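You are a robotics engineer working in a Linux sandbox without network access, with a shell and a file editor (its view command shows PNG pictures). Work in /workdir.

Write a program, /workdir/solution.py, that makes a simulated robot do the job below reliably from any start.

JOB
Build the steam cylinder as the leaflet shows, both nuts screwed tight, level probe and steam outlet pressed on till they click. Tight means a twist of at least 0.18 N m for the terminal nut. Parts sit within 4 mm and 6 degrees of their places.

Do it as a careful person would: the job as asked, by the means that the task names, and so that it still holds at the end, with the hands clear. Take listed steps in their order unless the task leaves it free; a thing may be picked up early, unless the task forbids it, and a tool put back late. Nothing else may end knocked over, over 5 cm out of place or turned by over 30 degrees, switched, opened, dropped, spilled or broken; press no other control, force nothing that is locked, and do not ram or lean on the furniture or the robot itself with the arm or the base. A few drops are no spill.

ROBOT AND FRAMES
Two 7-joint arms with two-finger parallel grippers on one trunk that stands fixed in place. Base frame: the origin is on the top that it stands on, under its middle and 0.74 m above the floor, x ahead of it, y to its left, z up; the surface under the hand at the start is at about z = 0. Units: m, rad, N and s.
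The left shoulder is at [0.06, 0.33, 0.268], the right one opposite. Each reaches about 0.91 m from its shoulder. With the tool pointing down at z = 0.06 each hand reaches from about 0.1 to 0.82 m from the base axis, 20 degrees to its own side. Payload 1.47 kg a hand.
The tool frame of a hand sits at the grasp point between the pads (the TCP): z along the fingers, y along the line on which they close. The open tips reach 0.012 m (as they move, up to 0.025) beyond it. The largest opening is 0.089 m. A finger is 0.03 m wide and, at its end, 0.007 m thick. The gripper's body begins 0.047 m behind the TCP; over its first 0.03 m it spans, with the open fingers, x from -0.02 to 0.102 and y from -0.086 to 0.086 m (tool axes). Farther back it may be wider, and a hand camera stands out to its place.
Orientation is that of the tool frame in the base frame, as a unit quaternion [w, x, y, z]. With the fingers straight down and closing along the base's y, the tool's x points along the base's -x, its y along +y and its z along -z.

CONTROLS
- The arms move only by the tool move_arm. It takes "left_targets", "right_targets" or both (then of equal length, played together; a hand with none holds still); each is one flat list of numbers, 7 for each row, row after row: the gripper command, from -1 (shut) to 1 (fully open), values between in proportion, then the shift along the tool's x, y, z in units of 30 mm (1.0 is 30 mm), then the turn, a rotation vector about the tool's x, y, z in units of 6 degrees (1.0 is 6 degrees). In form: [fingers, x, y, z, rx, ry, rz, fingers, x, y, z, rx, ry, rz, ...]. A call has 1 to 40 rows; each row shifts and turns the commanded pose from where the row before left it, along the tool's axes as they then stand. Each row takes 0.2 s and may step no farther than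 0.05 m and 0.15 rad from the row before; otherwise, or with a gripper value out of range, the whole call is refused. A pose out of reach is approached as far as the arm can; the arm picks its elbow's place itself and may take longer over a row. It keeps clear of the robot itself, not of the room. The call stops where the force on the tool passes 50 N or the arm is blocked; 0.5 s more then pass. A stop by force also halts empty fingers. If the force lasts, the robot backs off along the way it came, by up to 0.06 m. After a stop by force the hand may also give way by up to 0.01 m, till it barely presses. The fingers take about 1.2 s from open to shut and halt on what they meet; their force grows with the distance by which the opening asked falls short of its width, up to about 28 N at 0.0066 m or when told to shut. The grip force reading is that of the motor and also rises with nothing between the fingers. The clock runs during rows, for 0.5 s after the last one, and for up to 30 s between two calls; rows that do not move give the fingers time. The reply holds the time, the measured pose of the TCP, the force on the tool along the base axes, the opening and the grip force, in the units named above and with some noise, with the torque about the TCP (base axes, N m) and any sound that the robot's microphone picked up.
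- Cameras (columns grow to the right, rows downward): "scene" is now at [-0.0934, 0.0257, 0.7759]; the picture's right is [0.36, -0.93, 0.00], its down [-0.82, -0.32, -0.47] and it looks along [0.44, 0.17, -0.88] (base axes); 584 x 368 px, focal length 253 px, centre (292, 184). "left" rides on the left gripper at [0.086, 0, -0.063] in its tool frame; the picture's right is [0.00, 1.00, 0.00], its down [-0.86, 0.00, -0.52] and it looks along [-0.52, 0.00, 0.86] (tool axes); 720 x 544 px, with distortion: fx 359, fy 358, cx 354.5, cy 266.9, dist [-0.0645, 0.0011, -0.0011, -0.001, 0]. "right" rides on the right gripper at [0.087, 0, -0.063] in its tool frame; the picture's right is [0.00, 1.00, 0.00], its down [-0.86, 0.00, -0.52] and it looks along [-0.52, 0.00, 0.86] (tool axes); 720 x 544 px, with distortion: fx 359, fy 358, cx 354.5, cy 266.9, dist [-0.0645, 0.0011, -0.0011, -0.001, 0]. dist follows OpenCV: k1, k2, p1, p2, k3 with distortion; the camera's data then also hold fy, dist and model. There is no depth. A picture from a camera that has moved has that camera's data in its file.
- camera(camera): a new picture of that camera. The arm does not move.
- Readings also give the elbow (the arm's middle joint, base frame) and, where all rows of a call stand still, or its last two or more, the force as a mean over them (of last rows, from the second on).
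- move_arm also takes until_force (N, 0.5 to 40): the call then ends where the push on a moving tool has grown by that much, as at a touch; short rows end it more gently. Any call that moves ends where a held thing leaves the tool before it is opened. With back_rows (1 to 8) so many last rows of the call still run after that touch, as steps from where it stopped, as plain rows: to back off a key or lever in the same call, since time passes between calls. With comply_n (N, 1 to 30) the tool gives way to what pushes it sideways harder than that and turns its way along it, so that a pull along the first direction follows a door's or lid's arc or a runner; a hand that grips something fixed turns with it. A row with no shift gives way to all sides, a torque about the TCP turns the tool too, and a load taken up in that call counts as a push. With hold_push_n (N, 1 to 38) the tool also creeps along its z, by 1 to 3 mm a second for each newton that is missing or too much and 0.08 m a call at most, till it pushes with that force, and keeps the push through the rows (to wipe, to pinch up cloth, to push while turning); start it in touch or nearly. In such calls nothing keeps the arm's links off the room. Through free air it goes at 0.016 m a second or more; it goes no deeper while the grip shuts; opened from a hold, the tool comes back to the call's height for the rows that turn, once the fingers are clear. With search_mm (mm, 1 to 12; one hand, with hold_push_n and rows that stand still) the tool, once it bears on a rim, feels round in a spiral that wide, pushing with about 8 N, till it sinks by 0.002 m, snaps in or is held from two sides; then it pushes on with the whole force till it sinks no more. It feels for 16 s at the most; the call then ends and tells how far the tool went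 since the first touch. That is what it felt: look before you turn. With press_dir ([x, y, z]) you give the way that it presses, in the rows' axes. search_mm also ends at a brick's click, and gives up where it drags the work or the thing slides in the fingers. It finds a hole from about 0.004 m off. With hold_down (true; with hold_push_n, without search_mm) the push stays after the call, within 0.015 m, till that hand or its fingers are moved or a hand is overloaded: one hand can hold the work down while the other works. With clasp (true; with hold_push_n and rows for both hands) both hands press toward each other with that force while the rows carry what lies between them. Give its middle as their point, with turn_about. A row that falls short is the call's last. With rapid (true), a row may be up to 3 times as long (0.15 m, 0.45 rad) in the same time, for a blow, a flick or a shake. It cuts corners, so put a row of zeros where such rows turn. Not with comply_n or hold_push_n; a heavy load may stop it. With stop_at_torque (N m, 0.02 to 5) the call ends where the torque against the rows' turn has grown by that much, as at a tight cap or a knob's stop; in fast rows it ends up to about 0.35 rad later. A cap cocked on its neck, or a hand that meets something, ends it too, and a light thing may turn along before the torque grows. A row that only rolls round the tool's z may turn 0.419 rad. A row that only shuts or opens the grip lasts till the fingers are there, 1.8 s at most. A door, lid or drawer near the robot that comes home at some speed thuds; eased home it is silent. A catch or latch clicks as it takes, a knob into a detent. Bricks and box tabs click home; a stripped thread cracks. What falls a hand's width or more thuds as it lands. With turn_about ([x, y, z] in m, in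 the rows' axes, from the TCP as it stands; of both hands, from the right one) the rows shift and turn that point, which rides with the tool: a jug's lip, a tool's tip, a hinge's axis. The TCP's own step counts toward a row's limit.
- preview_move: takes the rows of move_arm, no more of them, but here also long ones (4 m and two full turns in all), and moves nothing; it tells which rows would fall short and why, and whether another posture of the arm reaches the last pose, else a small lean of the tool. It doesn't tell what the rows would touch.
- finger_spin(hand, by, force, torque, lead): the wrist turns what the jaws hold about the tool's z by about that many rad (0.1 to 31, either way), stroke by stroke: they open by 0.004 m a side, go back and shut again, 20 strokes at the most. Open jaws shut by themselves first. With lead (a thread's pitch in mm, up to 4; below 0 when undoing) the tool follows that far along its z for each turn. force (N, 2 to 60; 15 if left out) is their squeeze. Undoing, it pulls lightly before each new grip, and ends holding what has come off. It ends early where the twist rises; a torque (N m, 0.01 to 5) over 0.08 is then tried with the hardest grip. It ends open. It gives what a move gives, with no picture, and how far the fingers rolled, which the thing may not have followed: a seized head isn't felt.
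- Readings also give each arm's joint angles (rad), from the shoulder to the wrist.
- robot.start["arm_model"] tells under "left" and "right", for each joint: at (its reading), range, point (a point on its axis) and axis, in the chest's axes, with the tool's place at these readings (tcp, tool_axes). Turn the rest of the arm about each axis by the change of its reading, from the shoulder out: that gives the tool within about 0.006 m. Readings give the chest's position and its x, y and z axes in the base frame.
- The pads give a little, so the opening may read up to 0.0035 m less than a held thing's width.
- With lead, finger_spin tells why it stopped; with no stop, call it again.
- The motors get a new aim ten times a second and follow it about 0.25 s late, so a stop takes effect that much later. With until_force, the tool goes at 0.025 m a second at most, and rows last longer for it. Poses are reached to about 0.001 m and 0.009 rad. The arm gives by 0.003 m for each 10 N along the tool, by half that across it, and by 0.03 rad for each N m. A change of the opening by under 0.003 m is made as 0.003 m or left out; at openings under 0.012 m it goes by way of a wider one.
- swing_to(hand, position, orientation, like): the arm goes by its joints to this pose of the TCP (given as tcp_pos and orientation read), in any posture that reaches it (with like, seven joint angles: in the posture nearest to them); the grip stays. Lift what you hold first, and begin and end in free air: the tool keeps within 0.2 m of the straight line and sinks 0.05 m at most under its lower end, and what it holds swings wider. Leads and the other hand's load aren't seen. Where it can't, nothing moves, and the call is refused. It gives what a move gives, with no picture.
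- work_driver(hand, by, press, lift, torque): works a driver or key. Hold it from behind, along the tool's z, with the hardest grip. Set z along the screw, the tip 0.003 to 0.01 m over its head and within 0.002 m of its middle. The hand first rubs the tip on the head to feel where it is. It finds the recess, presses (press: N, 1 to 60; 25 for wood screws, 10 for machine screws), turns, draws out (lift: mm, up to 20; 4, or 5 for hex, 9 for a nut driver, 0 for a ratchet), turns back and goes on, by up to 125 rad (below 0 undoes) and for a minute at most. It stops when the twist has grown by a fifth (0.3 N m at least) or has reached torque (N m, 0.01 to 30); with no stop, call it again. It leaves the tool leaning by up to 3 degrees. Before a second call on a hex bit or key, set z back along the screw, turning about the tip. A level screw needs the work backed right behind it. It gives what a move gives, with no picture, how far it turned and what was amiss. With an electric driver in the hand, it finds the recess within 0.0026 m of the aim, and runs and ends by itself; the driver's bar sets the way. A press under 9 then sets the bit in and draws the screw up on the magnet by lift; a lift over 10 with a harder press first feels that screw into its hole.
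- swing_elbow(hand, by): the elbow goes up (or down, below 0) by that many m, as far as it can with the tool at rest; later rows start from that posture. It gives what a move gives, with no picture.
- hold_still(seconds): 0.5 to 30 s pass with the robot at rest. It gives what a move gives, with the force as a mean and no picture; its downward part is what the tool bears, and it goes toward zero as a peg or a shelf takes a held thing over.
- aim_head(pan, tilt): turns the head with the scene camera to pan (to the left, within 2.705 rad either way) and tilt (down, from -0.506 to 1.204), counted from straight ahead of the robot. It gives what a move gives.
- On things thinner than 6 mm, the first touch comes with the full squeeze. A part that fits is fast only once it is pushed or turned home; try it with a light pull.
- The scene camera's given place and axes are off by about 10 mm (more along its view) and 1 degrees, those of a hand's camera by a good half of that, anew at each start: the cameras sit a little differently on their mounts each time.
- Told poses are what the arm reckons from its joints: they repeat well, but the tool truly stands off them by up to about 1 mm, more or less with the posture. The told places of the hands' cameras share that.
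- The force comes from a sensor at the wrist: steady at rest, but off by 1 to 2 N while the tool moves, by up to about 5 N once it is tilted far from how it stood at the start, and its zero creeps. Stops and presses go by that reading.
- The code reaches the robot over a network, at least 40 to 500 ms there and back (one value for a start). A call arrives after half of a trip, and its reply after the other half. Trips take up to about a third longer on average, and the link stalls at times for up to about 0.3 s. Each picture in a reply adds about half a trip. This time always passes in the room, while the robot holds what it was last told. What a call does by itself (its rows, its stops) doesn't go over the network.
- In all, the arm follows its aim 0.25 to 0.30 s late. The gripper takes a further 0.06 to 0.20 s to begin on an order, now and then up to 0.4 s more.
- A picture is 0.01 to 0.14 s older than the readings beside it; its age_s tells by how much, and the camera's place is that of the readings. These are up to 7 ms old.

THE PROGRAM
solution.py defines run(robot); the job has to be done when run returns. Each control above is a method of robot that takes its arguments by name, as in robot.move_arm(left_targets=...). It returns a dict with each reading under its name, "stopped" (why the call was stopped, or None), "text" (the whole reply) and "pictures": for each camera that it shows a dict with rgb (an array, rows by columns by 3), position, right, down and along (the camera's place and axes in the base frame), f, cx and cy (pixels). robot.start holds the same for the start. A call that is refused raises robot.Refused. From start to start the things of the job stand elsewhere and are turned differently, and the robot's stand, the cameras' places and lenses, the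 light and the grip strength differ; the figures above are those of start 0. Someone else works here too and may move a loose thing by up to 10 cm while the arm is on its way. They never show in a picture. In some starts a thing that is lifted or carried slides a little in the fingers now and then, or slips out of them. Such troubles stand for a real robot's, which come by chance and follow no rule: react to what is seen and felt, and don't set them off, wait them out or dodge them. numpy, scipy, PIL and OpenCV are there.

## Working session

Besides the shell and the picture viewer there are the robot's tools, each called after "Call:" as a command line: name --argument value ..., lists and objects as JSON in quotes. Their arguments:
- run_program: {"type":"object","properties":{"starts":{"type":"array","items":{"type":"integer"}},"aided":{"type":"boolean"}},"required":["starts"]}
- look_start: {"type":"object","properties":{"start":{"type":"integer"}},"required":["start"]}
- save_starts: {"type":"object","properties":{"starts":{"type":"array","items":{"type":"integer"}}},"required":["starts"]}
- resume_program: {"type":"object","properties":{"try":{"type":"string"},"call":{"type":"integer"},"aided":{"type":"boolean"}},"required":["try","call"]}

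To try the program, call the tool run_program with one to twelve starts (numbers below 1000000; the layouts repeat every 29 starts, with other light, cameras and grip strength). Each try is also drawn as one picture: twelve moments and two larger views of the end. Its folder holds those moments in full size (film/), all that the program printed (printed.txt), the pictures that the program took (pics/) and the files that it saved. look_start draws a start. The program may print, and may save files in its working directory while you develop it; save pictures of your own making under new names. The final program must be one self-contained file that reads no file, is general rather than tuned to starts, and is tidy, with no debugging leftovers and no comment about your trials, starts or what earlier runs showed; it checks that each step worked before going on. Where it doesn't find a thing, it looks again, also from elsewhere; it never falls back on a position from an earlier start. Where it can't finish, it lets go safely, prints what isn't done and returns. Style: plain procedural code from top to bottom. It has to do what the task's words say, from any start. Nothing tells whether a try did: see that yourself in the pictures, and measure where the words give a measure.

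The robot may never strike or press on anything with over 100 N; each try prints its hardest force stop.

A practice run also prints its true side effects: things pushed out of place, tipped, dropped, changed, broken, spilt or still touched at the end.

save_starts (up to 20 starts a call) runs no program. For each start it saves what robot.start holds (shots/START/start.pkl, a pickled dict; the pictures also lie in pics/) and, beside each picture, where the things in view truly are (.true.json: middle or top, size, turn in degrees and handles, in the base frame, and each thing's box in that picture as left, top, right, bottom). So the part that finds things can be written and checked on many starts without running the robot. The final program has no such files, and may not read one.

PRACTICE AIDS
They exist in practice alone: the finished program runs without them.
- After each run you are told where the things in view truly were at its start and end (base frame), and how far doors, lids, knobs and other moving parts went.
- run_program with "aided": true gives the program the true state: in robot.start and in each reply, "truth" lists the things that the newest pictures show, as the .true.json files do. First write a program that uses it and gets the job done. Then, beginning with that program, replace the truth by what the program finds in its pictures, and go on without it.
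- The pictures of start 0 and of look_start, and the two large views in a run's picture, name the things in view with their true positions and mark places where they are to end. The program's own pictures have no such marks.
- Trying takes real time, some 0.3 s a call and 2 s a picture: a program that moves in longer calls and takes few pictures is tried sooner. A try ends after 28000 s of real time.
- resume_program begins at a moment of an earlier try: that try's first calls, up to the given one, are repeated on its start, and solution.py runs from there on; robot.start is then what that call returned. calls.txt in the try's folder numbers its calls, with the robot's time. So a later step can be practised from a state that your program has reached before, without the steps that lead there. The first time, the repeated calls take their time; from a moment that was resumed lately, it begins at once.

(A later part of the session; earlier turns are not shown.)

View /workdir/o.png

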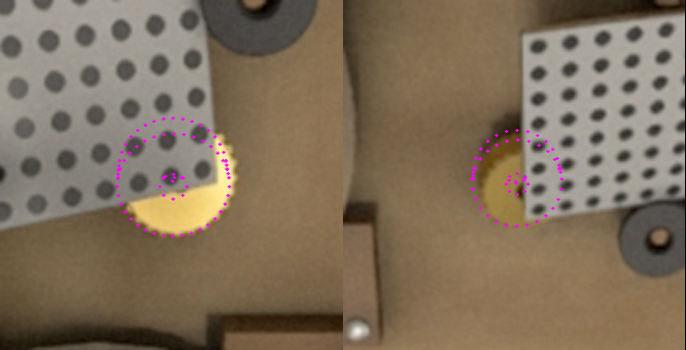

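```bash
cd /workdir; ls; wc -l src/*; ls runs/043_start261; cat runs/043_start261/printed.txt
```

```text
__pycache__
a.txt
a0.txt
allmock.out
allmock.sh
b.txt
b0.txt
build.py
cal.pkl
calL0.npy
cov.py
dev.py
dev2.py
devinj.py
devk.py
devres.py
e.tmp.py
e1.py
e2.py
e3.py
e4.py
e5.py
e6.py
e7.py
e8.py
e9.py
ed.py
final.py
final_042.py
fits_false.pkl
fits_true.pkl
gs.py
hang_031.230.pkl
hang_032.33.pkl
hang_032.39.pkl
hang_032.44.pkl
loader.py
loader_inj.py
m1.pkl
m1.py
m2.pkl
m2.py
mc.py
mc2.py
meas.py
mkres.sh
mock.py
mont.py
o.png
odd.pkl
off.py
pics
pm.py
reg.pkl
reg.py
rp.py
runs
shots
solution.py
src
src_021
src_023
src_026
src_027
src_028
src_029
src_031
src_033
src_037
src_041
src_042
st.pkl
st.txt
st265.pkl
st30.pkl
st33.pkl
st36.pkl
st39.pkl
st40.pkl
st44.pkl
st45.pkl
st54.pkl
start0
t1.py
t10.py
t11.py
t12.py
t13.py
t14.py
t2.py
t20.py
t21.out
t21.py
t22.py
t23.py
t24.py
t25.py
t26.py
t27.py
t28.py
t29.py
t3.py
t30.py
t31.py
t32.py
t33.py
t34.py
t35.py
t36.py
t37.py
t38.py
t39.py
t4.py
t40.py
t41.py
t42.py
t43.py
t44.py
t45.py
t46.py
t47.py
t48.pkl
t48.py
t49.py
t5.py
t50.py
t51.py
t52.py
t53.py
t54.py
t55.py
t56.py
t57.py
t58.py
t59.py
t6.py
t60.py
t61.py
t62.py
t63.py
t64.py
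t65.py
t66.py
t67.py
t68.py
t69.py
t7.py
t70.py
t71.py
t72.py
t73.py
t74.py
t75.py
t76.py
t77.py
t78.py
t79.py
t8.py
t80.py
t81.py
t82.py
t83.py
t8h.py
t9.py
t90.py
t91.py
t92.py
t93.py
t93_0.pkl
t93_1.pkl
t94.py
t95.py
t_ik.py
tab.py
tidy1.py
v
   97 src/a_head.py
  156 src/b_motion.py
  107 src/c_solids.py
   93 src/d_kit.py
  159 src/e_vision.py
  323 src/f_find.py
  294 src/g_plan.py
  249 src/h_move.py
  147 src/i_handle.py
  235 src/j_build.py
 1860 total
calls.txt
film
film.png
pics
printed.txt
solution.py
Setback: the nut has slipped
Setback: the right hand was stopped: stopped in row 4 (right hand): the held thing left the tool; the commanded pose is now the measured one
Setback: the outlet was not found
Setback: the outlet was not found
Setback: the outlet was not found
Setback: the outlet was not found
Setback: no way was found to grip the outlet
Setback: no way was found to grip the outlet
Setback: no way was found to grip the outlet
Not done: outlet
```

```bash
cd /workdir; cat src/a_head.py src/b_motion.py src/c_solids.py src/d_kit.py
```

```text
"""Builds the steam cylinder from its kit, in the order of the leaflet.

Lengths are in metres and poses are 4 x 4 matrices in the base frame. Every part is
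described by a few tubes and boxes; these serve both to measure its pose from the
edges in the hand cameras' pictures and to keep the grippers clear of it.
"""
from contextlib import suppress
from functools import lru_cache
from itertools import accumulate, islice, product, takewhile

import cv2
import numpy as np
from scipy.ndimage import map_coordinates
from scipy.spatial import KDTree
from scipy.spatial.transform import Rotation

HANDS = ("left", "right")
UP = np.array([0.0, 0.0, 1.0])
FULL_OPENING = 0.0889

ROBOT = {}    # the robot, its arm model and its newest readings
AIM = {}      # commanded pose of each hand
OPENING = {}  # commanded opening of each hand
CLICKS = []   # when the microphone heard something snap home


class Trouble(Exception):
    """A step did not go as planned."""


# ---------------------------------------------------------------- poses

def shift(x=0.0, y=0.0, z=0.0):
    pose = np.eye(4)
    pose[:3, 3] = x, y, z
    return pose


def turn(vector):
    pose = np.eye(4)
    pose[:3, :3] = cv2.Rodrigues(np.array(vector, float))[0]
    return pose


def nudge(values):
    """The pose for three shifts and three turns, or a pose for each row of such values."""
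    values = np.array(values, float)
    pose = np.tile(np.eye(4), values.shape[:-1] + (1, 1))
    pose[..., :3, :3], pose[..., :3, 3] = Rotation.from_rotvec(values[..., 3:6]).as_matrix(), values[..., :3]
    return pose


def about_z(degrees):
    return turn([0, 0, np.radians(degrees)])


def about_y(degrees):
    return turn([0, np.radians(degrees), 0])


def turn_vector(matrix):
    return cv2.Rodrigues(matrix[:3, :3])[0].ravel()


def inverse(pose):
    return np.linalg.inv(pose)


def apply(pose, points):
    return (pose[:3, :3] @ np.transpose(points)).T + pose[:3, 3]


def unit(vectors):
    return vectors / np.maximum(np.linalg.norm(vectors, axis=-1, keepdims=True), 1e-12)


def heading(vector):
    return np.degrees(np.arctan2(vector[1], vector[0]))


def tilt(pose):
    return np.degrees(np.arccos(np.clip(pose[2, 2], -1, 1)))


def wrapped(degrees, period=360):
    return (degrees + period / 2) % period - period / 2


def is_near(pose, other, distance, degrees):
    return (np.linalg.norm(pose[:3, 3] - other[:3, 3]) < distance
            and np.linalg.norm(turn_vector(inverse(pose) @ other)) < np.radians(degrees))


def hand_pose(point, yaw, lean=0.0):
    """Fingers down at point, the camera looking towards yaw; lean swings the fingers that way."""
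    return shift(*point) @ about_z(yaw) @ about_y(180 - lean)


# ---------------------------------------------------------------- arms

def call(control, **arguments):
    reply = getattr(ROBOT["robot"], control)(**arguments)
    ROBOT["now"].update(reply)
    if any(line.startswith("heard") and "snap" in line for line in reply["text"].splitlines()):
        CLICKS.append(reply["time_s"])
    return reply


def other_hand(hand):
    return HANDS[1 - HANDS.index(hand)]


def reading(hand, name):
    return ROBOT["now"][hand + "_" + name]


def tool_pose(hand):
    w, x, y, z = reading(hand, "orientation")
    pose = shift(*reading(hand, "tcp_pos"))
    pose[:3, :3] = Rotation.from_quat([x, y, z, w]).as_matrix()
    return pose


def arm_model(told):
    """The arm in the base frame, with each joint as a twist matrix."""
    model = {key: np.array(value, float) for key, value in told.items()}
    model["point"] += ROBOT["now"]["chest position"]
    model["tool"] = shift(*(model["tcp"] + ROBOT["now"]["chest position"]))
    model["tool"][:3, :3] = model["tool_axes"].T
    model["twists"] = np.zeros((7, 4, 4))
    model["twists"][:, :3, :3] = np.cross(np.eye(3), model["axis"][:, None])
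    model["twists"][:, :3, 3] = np.cross(model["point"], model["axis"])
    return model


def arm_chain(model, joints):
    """For each link the pose that takes it from where the model has it to where these angles put it."""
    change, twists = (joints - model["at"])[:, None, None], model["twists"]
    steps = np.eye(4) + np.sin(change) * twists + (1 - np.cos(change)) * twists @ twists
    return np.array(list(accumulate(steps, np.matmul)))


def solve_arm(model, goal, elbow):
    """Joint angles that put the tool at goal with the third joint at elbow, or None."""
    outward = apply(goal, [0, 0, -0.2]) - model["point"][0]
    joints = np.array([np.radians(heading(outward)) * model["axis"][0, 2], 0.2, elbow, 1.6, 0, 1.3, 0])
    moving = [0, 1, 3, 4, 5, 6]
    for count in range(20):
        links = arm_chain(model, joints)
        tool, twists = links[6] @ model["tool"], links @ model["twists"] @ inverse(links)
        axes = twists[:, [2, 0, 1], [1, 2, 0]]
        error = np.concatenate([goal[:3, 3] - tool[:3, 3], 0.3 * turn_vector(goal @ inverse(tool))])
        if count == 0:
            joints[6] = error[3:] @ axes[6] / 0.3
        elif np.linalg.norm(error) < 3e-4:
            return wrapped(joints, 2 * np.pi)
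        else:
            jacobian = np.hstack([(twists @ tool[:, 3])[:, :3], 0.3 * axes])[moving]
            step = np.linalg.solve(jacobian @ jacobian.T + 2e-5 * np.eye(6), jacobian @ error)
            joints[moving] += step * min(1, 0.5 / max(abs(step).max(), 1e-9))
    return None


def posture(hand, goal):
    """Joint angles that reach goal with the elbow up and well inside the limits, or None."""
    model = ROBOT["arms"][hand]
    for elbow in (0, 0.5, -0.5):
        joints = solve_arm(model, goal, elbow)
        if joints is None or joints[3] < 0.55:
            return None
        lowest, highest = model["range"].T
        if (joints > lowest + 0.08).all() and (joints < highest - 0.08).all() and joints[5] > 0.2:
            return joints
    return None


def poses_between(start, goal, step):
    """Poses along the straight way, both ends included, at most step apart."""
    way, spin = goal[:3, 3] - start[:3, 3], turn_vector(inverse(start) @ goal)
    count = int(np.clip(np.ceil(max(np.linalg.norm(way) / step, np.linalg.norm(spin) / 0.13)), 1, 40))
    return [shift(*(way * share)) @ start @ turn(spin * share) for share in np.linspace(0, 1, count + 1)]


def rows_to(hand, goal, step):
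    """The arguments for move_arm that take the hand straight to goal."""
    poses, rows = poses_between(AIM[hand], goal, step), []
    command = np.clip(2 * OPENING[hand] / FULL_OPENING - 1, -1, 1)
    for before, after in zip(poses, poses[1:]):
        change = inverse(before) @ after
        rows += [command, *change[:3, 3] / 0.03, *turn_vector(change) / np.radians(6)]
    return {hand + "_targets": [float(value) for value in rows]}


def reachable(hand, goal):
    return "every row is in reach" in ROBOT["robot"].preview_move(**rows_to(hand, goal, 0.04))["text"]


def move(hand, goal, step=0.03, **options):
    """Moves in a straight line. With options, a stop is left for the caller to judge."""
    start = AIM[hand]
    reply = call("move_arm", **rows_to(hand, goal, step), **options)
    reached = tool_pose(hand)
    short = "out of reach" in reply["text"]
    if reply["stopped"] and "until_force" in options and not short:
        way = unit(goal[:3, 3] - start[:3, 3])
        AIM[hand] = shift(*(way * (way @ (reached[:3, 3] - goal[:3, 3])))) @ goal
    elif reply["stopped"] or short or "hold_push_n" in options:
        AIM[hand] = reached
    else:
        AIM[hand] = goal
    if short or (reply["stopped"] and not options):
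        raise Trouble("the %s hand was stopped: %s" % (hand, reply["stopped"] or "out of reach"))
    return reply


def settle(hand, goal, tip=(0, 0, 0)):
    """Trims away what the joints' friction leaves between the tool's point tip and its place at goal."""
    for _ in range(3):
        error = apply(goal, tip) - apply(tool_pose(hand), tip)
        if np.linalg.norm(error[:2]) < 0.0003:
            break
        move(hand, shift(*(0.7 * error[:2])) @ AIM[hand])


def jaws(hand, opening):
    OPENING[hand] = opening
    move(hand, AIM[hand])
    return reading(hand, "gripper_width")


def swing(hand, goal):
    """Goes by the joints to goal, through free air. False if the arm cannot take that pose."""
    joints = posture(hand, goal)
    if joints is None:
        return False
    x, y, z, w = Rotation.from_matrix(goal[:3, :3]).as_quat().tolist()
    try:
        reply = call("swing_to", hand=hand, position=goal[:3, 3].tolist(), orientation=[w, x, y, z],
                     like=joints.tolist())
    except ROBOT["robot"].Refused:
        return False
    AIM[hand] = tool_pose(hand) if reply["stopped"] else goal
    if reply["stopped"]:
        raise Trouble("the %s hand was stopped: %s" % (hand, reply["stopped"]))
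    return True


def connect(robot):
    ROBOT.update(robot=robot, now=dict(robot.start), arms={})
    for hand in HANDS:
        ROBOT["arms"][hand] = arm_model(robot.start["arm_model"][hand])
        AIM[hand] = tool_pose(hand)
        OPENING[hand] = reading(hand, "gripper_width")

# ---------------------------------------------------------------- solids

def tube(radius, bottom, top, hole=0, x=0, y=0, edges=True, name=None):
    """An upright tube, given in mm. Without edges it only hides and blocks."""
    return {"round": True, "edges": edges, "name": name, "centre": np.array([x, y, (bottom + top) / 2]) / 1000,
            "size": np.array([radius, radius, (top - bottom) / 2]) / 1000, "hole": hole / 1000}


def box(x0, x1, y0, y1, z0, z1, edges=True, name=None):
    """A box, given in mm."""
    low, high = np.array([x0, y0, z0]) / 1000, np.array([x1, y1, z1]) / 1000
    return {"round": False, "edges": edges, "name": name, "centre": (low + high) / 2, "size": abs(high - low) / 2}


def placed(solid, pose):
    """The solid moved to a pose that is upright and turned by a multiple of a right angle."""
    return dict(solid, centre=apply(pose, solid["centre"]), size=abs(pose[:3, :3]).round() @ solid["size"])


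def top_of(solid):
    return solid["centre"][2] + solid["size"][2]


def distance_to(solid, points):
    """Distance of points from a solid; below zero inside it."""
    local = points - solid["centre"]
    if solid["round"]:
        radial = np.hypot(local[:, 0], local[:, 1])
        side = radial - solid["size"][0]
        if solid["hole"]:
            side = np.maximum(side, solid["hole"] - radial)
        beyond = np.array([side, abs(local[:, 2]) - solid["size"][2]]).T
    else:
        beyond = abs(local) - solid["size"]
    return np.linalg.norm(np.maximum(beyond, 0), axis=1) + np.minimum(beyond.max(axis=1), 0)


def hidden_by(solid, points, eye):
    """Which of the points the solid hides from the eye."""
    local, ray = points - solid["centre"], eye - points + 1e-9
    size = solid["size"] - 0.00015
    near, far = (-size - local) / ray, (size - local) / ray
    first, last = np.maximum(np.minimum(near, far).max(axis=1), 0), np.minimum(np.maximum(near, far).min(axis=1), 1)
    if not solid["round"] or not (first < last).any():
        return first < last
    square = (ray[:, :2] ** 2).sum(axis=1)
    closest = -(local[:, :2] * ray[:, :2]).sum(axis=1) / square
    miss = (local[:, :2] ** 2).sum(axis=1) / square - closest ** 2
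    outer = np.sqrt(np.maximum(size[0] ** 2 / square - miss, 0))
    inner = np.sqrt(np.maximum((solid["hole"] + 0.00015) ** 2 / square - miss, 0)) * (solid["hole"] > 0)
    first, last = np.maximum(first, closest - outer), np.minimum(last, closest + outer)
    return (first < last) & ((first < closest - inner) | (last > closest + inner))


def edges_of(solid, spacing, eye=None):
    """Points along a solid's edges and their directions, with a tube's outline as seen from eye."""
    size, curves = solid["size"], []

    def line(centre, axis):
        count = int(np.clip(2 * size[axis] / spacing, 1, 60))
        direction = np.tile(np.eye(3)[axis], (count, 1))
        curves.append((centre + direction * size[axis] * ((2 * np.arange(count) + 1) / count - 1)[:, None], direction))

    if solid["round"]:
        for radius in filter(None, (size[0], solid["hole"])):
            angle = np.linspace(0, 2 * np.pi, int(np.clip(6.3 * radius / spacing, 8, 100)), endpoint=False)
            spoke = np.c_[np.cos(angle), np.sin(angle), 0 * angle]
            along = np.c_[-spoke[:, 1], spoke[:, 0], 0 * angle]
            curves += [(radius * spoke + side * size[2] * UP, along) for side in (-1, 1)]
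        if eye is None:
            angles = np.linspace(0, 2 * np.pi, int(np.clip(6.3 * size[0] / spacing, 4, 40)), endpoint=False)
        else:
            towards = eye - solid["centre"]
            spread = np.arccos(min(1, size[0] / max(np.hypot(*towards[:2]), 1e-9)))
            angles = np.radians(heading(towards)) + np.array([-spread, spread] if spread else [])
        for angle in angles:
            line(size[0] * np.array([np.cos(angle), np.sin(angle), 0]), 2)
    else:
        for axis in range(3):
            for signs in ((0, -1, -1), (0, -1, 1), (0, 1, -1), (0, 1, 1)):
                line(size * np.roll(signs, axis), axis)
    points, directions = map(np.vstack, zip(*curves))
    return points + solid["centre"], directions


def finger_reach(opening):
    """How far the fingertips stand beyond the TCP; they move on an arc."""
    return np.sqrt(0.055 ** 2 - (opening / 2 - 0.009) ** 2) - 0.03004


def fingers(opening, closing_to=None):
    """Both fingers in the tool's frame; with closing_to, the room that they sweep."""
    narrow = opening if closing_to is None else closing_to
    inner, outer, tip = 500 * narrow, 500 * opening, 1000 * finger_reach(narrow)
    solids = []
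    for side in (-1, 1):
        solids += [box(-15, 15, side * inner, side * (outer + 7), tip - 10, tip),
                   box(-15, 15, side * inner, side * (outer + 13), tip - 44, tip - 10),
                   box(-15, 15, side * (inner + 2), side * (outer + 26), tip - 56, tip - 44),
                   box(-15, 15, side * (inner + 2), side * (outer + 47), -92, tip - 56)]
    return solids


HAND_BODY = [box(-25, 25, -53, 53, -80, -44), box(-37, 37, -53, 53, -150, -80), box(-54, -30, -16, 16, -120, -78),
             box(66, 104, -16, 16, -98, -53), box(30, 66, -8, 8, -125, -78), tube(54, -178, -150), tube(42, -290, -178)]


# ---------------------------------------------------------------- the kit

BOARD_TOP, LID_TOP = 0.012, 0.148
ON_CYLINDER = 0.125  # a part with its middle above this lies on the cylinder

# Where the board's holders bear parts; these places are searched first.
HOLDERS = {"electrode": ((0.075, -0.162, 0.11), (0.075, -0.227, 0.11)),
           "washer": ((-0.035, -0.16, 0.024), (-0.035, -0.22, 0.024))}

# Solids in mm. The board and the shell count z from the table, each part from its own bottom.
SOLIDS = {
    "board": [box(-170, 170, -420, 420, 0, 12), tube(11, 12, 48, x=-35, y=-290)]
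    + [box(33, 117, y - 9.5, y + 9.5, 12, 50) for y in (-162, -227)]
    + [box(-164, -6, y - 5, y + 5, 12, 22) for y in (165, 215)]
    + [box(-146, -114, y - 4, y + 4, 12, 22) for y in (-30, 30)]
    + [tube(7, 12, 21, x=-35, y=y) for y in (-160, -220)]
    + [box(-80, 80, -80, 80, 12, 20, edges=False)],
    "shell": [tube(80.7, 133, 149, hole=76.1, name="rim"), tube(76.4, 131, 137.4, hole=68),
              tube(18.9, 24, 43.2, hole=15.7, name="socket"),
              box(-34.5, 34.5, 44.1, 56, 24, 53.5, name="slot"), box(-34.5, 34.5, -56, -44.1, 24, 53.5, name="slot"),
              tube(74, 12, 132, hole=67.5, edges=False), tube(68, 12, 24, edges=False)],
    "leaflet": [box(0, 1, -210, 210, 0, 297), box(1, 170, -210, 210, 0, 297, edges=False)],
    "strainer": [tube(15.1, 2.5, 85.5), tube(6.4, 85.5, 107, name="peg"), tube(13, 0, 2.5, edges=False)],
    "electrode": [tube(6.65, 78.5, 117.2, name="collar"), tube(2.85, 117.2, 159.4, name="stud"),
                  box(-1.1, 1.1, -30, 30, 0, 86.4)],
    "bar": [box(-13, 13, -63, 63, 0, 10)] + [tube(9.4, 9.9, 10, y=y) for y in (-50, 0, 50)],
    "gasket": [tube(75.5, 0, 4.9, hole=68.8)],
    "lid": [tube(75.6, 0, 5.6), tube(12, 5.6, 24, hole=8.8, name="boss"),
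            tube(8.9, 5.6, 13.7, hole=4.8, x=-48, name="boss")]
    + [tube(10.8, 5.6, 19.6, hole=3.4, y=y) for y in (-50, 50)],
    "washer": [tube(12, 0, 4.7, hole=3.7)],
    "nut": [tube(12.8, 4, 14, hole=3.1), tube(7.4, 0, 4, hole=3.9)],
    "probe": [tube(8, 34.5, 55.8), tube(2.4, 0.3, 34.5)],
    "outlet": [tube(16.9, 15, 18.5, hole=8.5), tube(16.7, 0, 15, hole=13.2), tube(11.4, 18.5, 45.8, hole=8.5)],
}

PLATE_TOP = box(-1.1, 1.1, -30, 30, 86.3, 86.4)  # the upper edge of an electrode's plate
NUT_COLLAR = tube(7.4, 0, 4)                     # it belongs under the nut

SYMMETRY = {"bar": 180, "electrode": 180, "lid": 360}  # the other parts are round
FLAT = ("bar", "gasket")                               # their two faces are alike

# Colours against the shell's white, as ranges of log(red / green), log(blue / green) and log(green).
COLOURS = {
    "strainer": [((-2.0, -0.22), (-2.0, -0.15), (-3.0, 0.3))],
    "plate": [((-0.1, 0.1), (-0.08, 0.2), (-2.8, 0.0))],
    "bar": [((0.35, 0.75), (-2.0, -0.33), (-1.3, 0.1))],
    "gasket": [((0.55, 2.0), (-0.45, 0.1), (-2.2, -0.3))],
    "lid": [((-0.07, 0.07), (-0.07, 0.07), (-0.36, 0.6))],
    "washer": [((-0.1, 0.12), (-0.08, 0.2), (-2.8, -0.55))],
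    "nut": [((0.05, 0.42), (-1.5, -0.5), (-2.0, 0.6)), ((-0.1, 0.42), (-1.5, -0.15), (0.1, 1.0))],
    "probe": [((0.05, 0.42), (-5.0, -0.75), (-1.6, 0.5))],
    "outlet": [((-0.4, -0.04), (0.03, 0.4), (-3.0, -0.4))],
}

# Inner and outer radius of the patch of colour that a part makes from above.
PATCHES = {"strainer": (0, 0.018), "plate": (0, 0.035), "bar": (0, 0.05), "gasket": (0.066, 0.078), "lid": (0, 0.072),
           "washer": (0, 0.012), "nut": (0, 0.012), "probe": (0, 0.01), "outlet": (0, 0.018)}
SPANS = {"strainer": 0.03, "electrode": 0.065, "bar": 0.02}  # how far the part's middle can be from the patch's

# How a part can lie, as tilt and the step in which to try headings; then the tilts it takes across an edge.
RESTS = {
    "strainer": (((0, 360), (90, 6)), ()),
    "electrode": (((86, 5),), ()),
    "bar": (((0, 5),), ()),
    "gasket": (((0, 360),), ()),
    "lid": (((0, 6),), ()),
    "washer": (((0, 360), (90, 15)), ()),
    "nut": (((0, 360), (180, 360), (90, 20)), ((62, 20), (118, 20), (25, 30), (155, 30))),
    "probe": (((90, 10),), ((77, 10), (103, 10))),
    "outlet": (((101, 12), (0, 360), (180, 360)), ((77, 12), (125, 12))),
}


# The leaflet's order: each part with the place of its bottom in the cylinder's frame, in mm, and its turn.
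STEPS = [("strainer", 0, 0, 24, 0), ("electrode", 0, 50, 24, 90), ("electrode", 0, -50, 24, 90), ("bar", 0, 0, 112, 0),
         ("gasket", 0, 0, 137, 0), ("lid", 0, 0, 142, 0), ("washer", 0, 50, 162, 0), ("washer", 0, -50, 162, 0),
         ("nut", 0, 50, 167, 0), ("nut", 0, -50, 167, 0), ("probe", -48, 0, 122, 0), ("outlet", 0, 0, 150, 0)]

# How high above its place a part is let go.
LET_GO = {"gasket": 0.0115, "nut": 0.006, "probe": 0.023, "outlet": 0.001}

# How high above its first guide a part is held for a last look, where it can slide far in the fingers.
HOVER = {"electrode": 0.036}

# What a part has to find on its way down, from the top.
GUIDES = {"strainer": ("socket",), "electrode": ("slot",), "bar": ("stud", "collar", "peg"), "gasket": ("rim",),
          "lid": ("stud", "rim"), "washer": ("stud",), "nut": ("stud",), "probe": ("boss",), "outlet": ("boss",)}

PINS = ("stud", "collar", "peg")  # these may lean

NUT_WIDTH, PITCH, TIGHT_TORQUE = 0.0256, 0.001, 0.25
```

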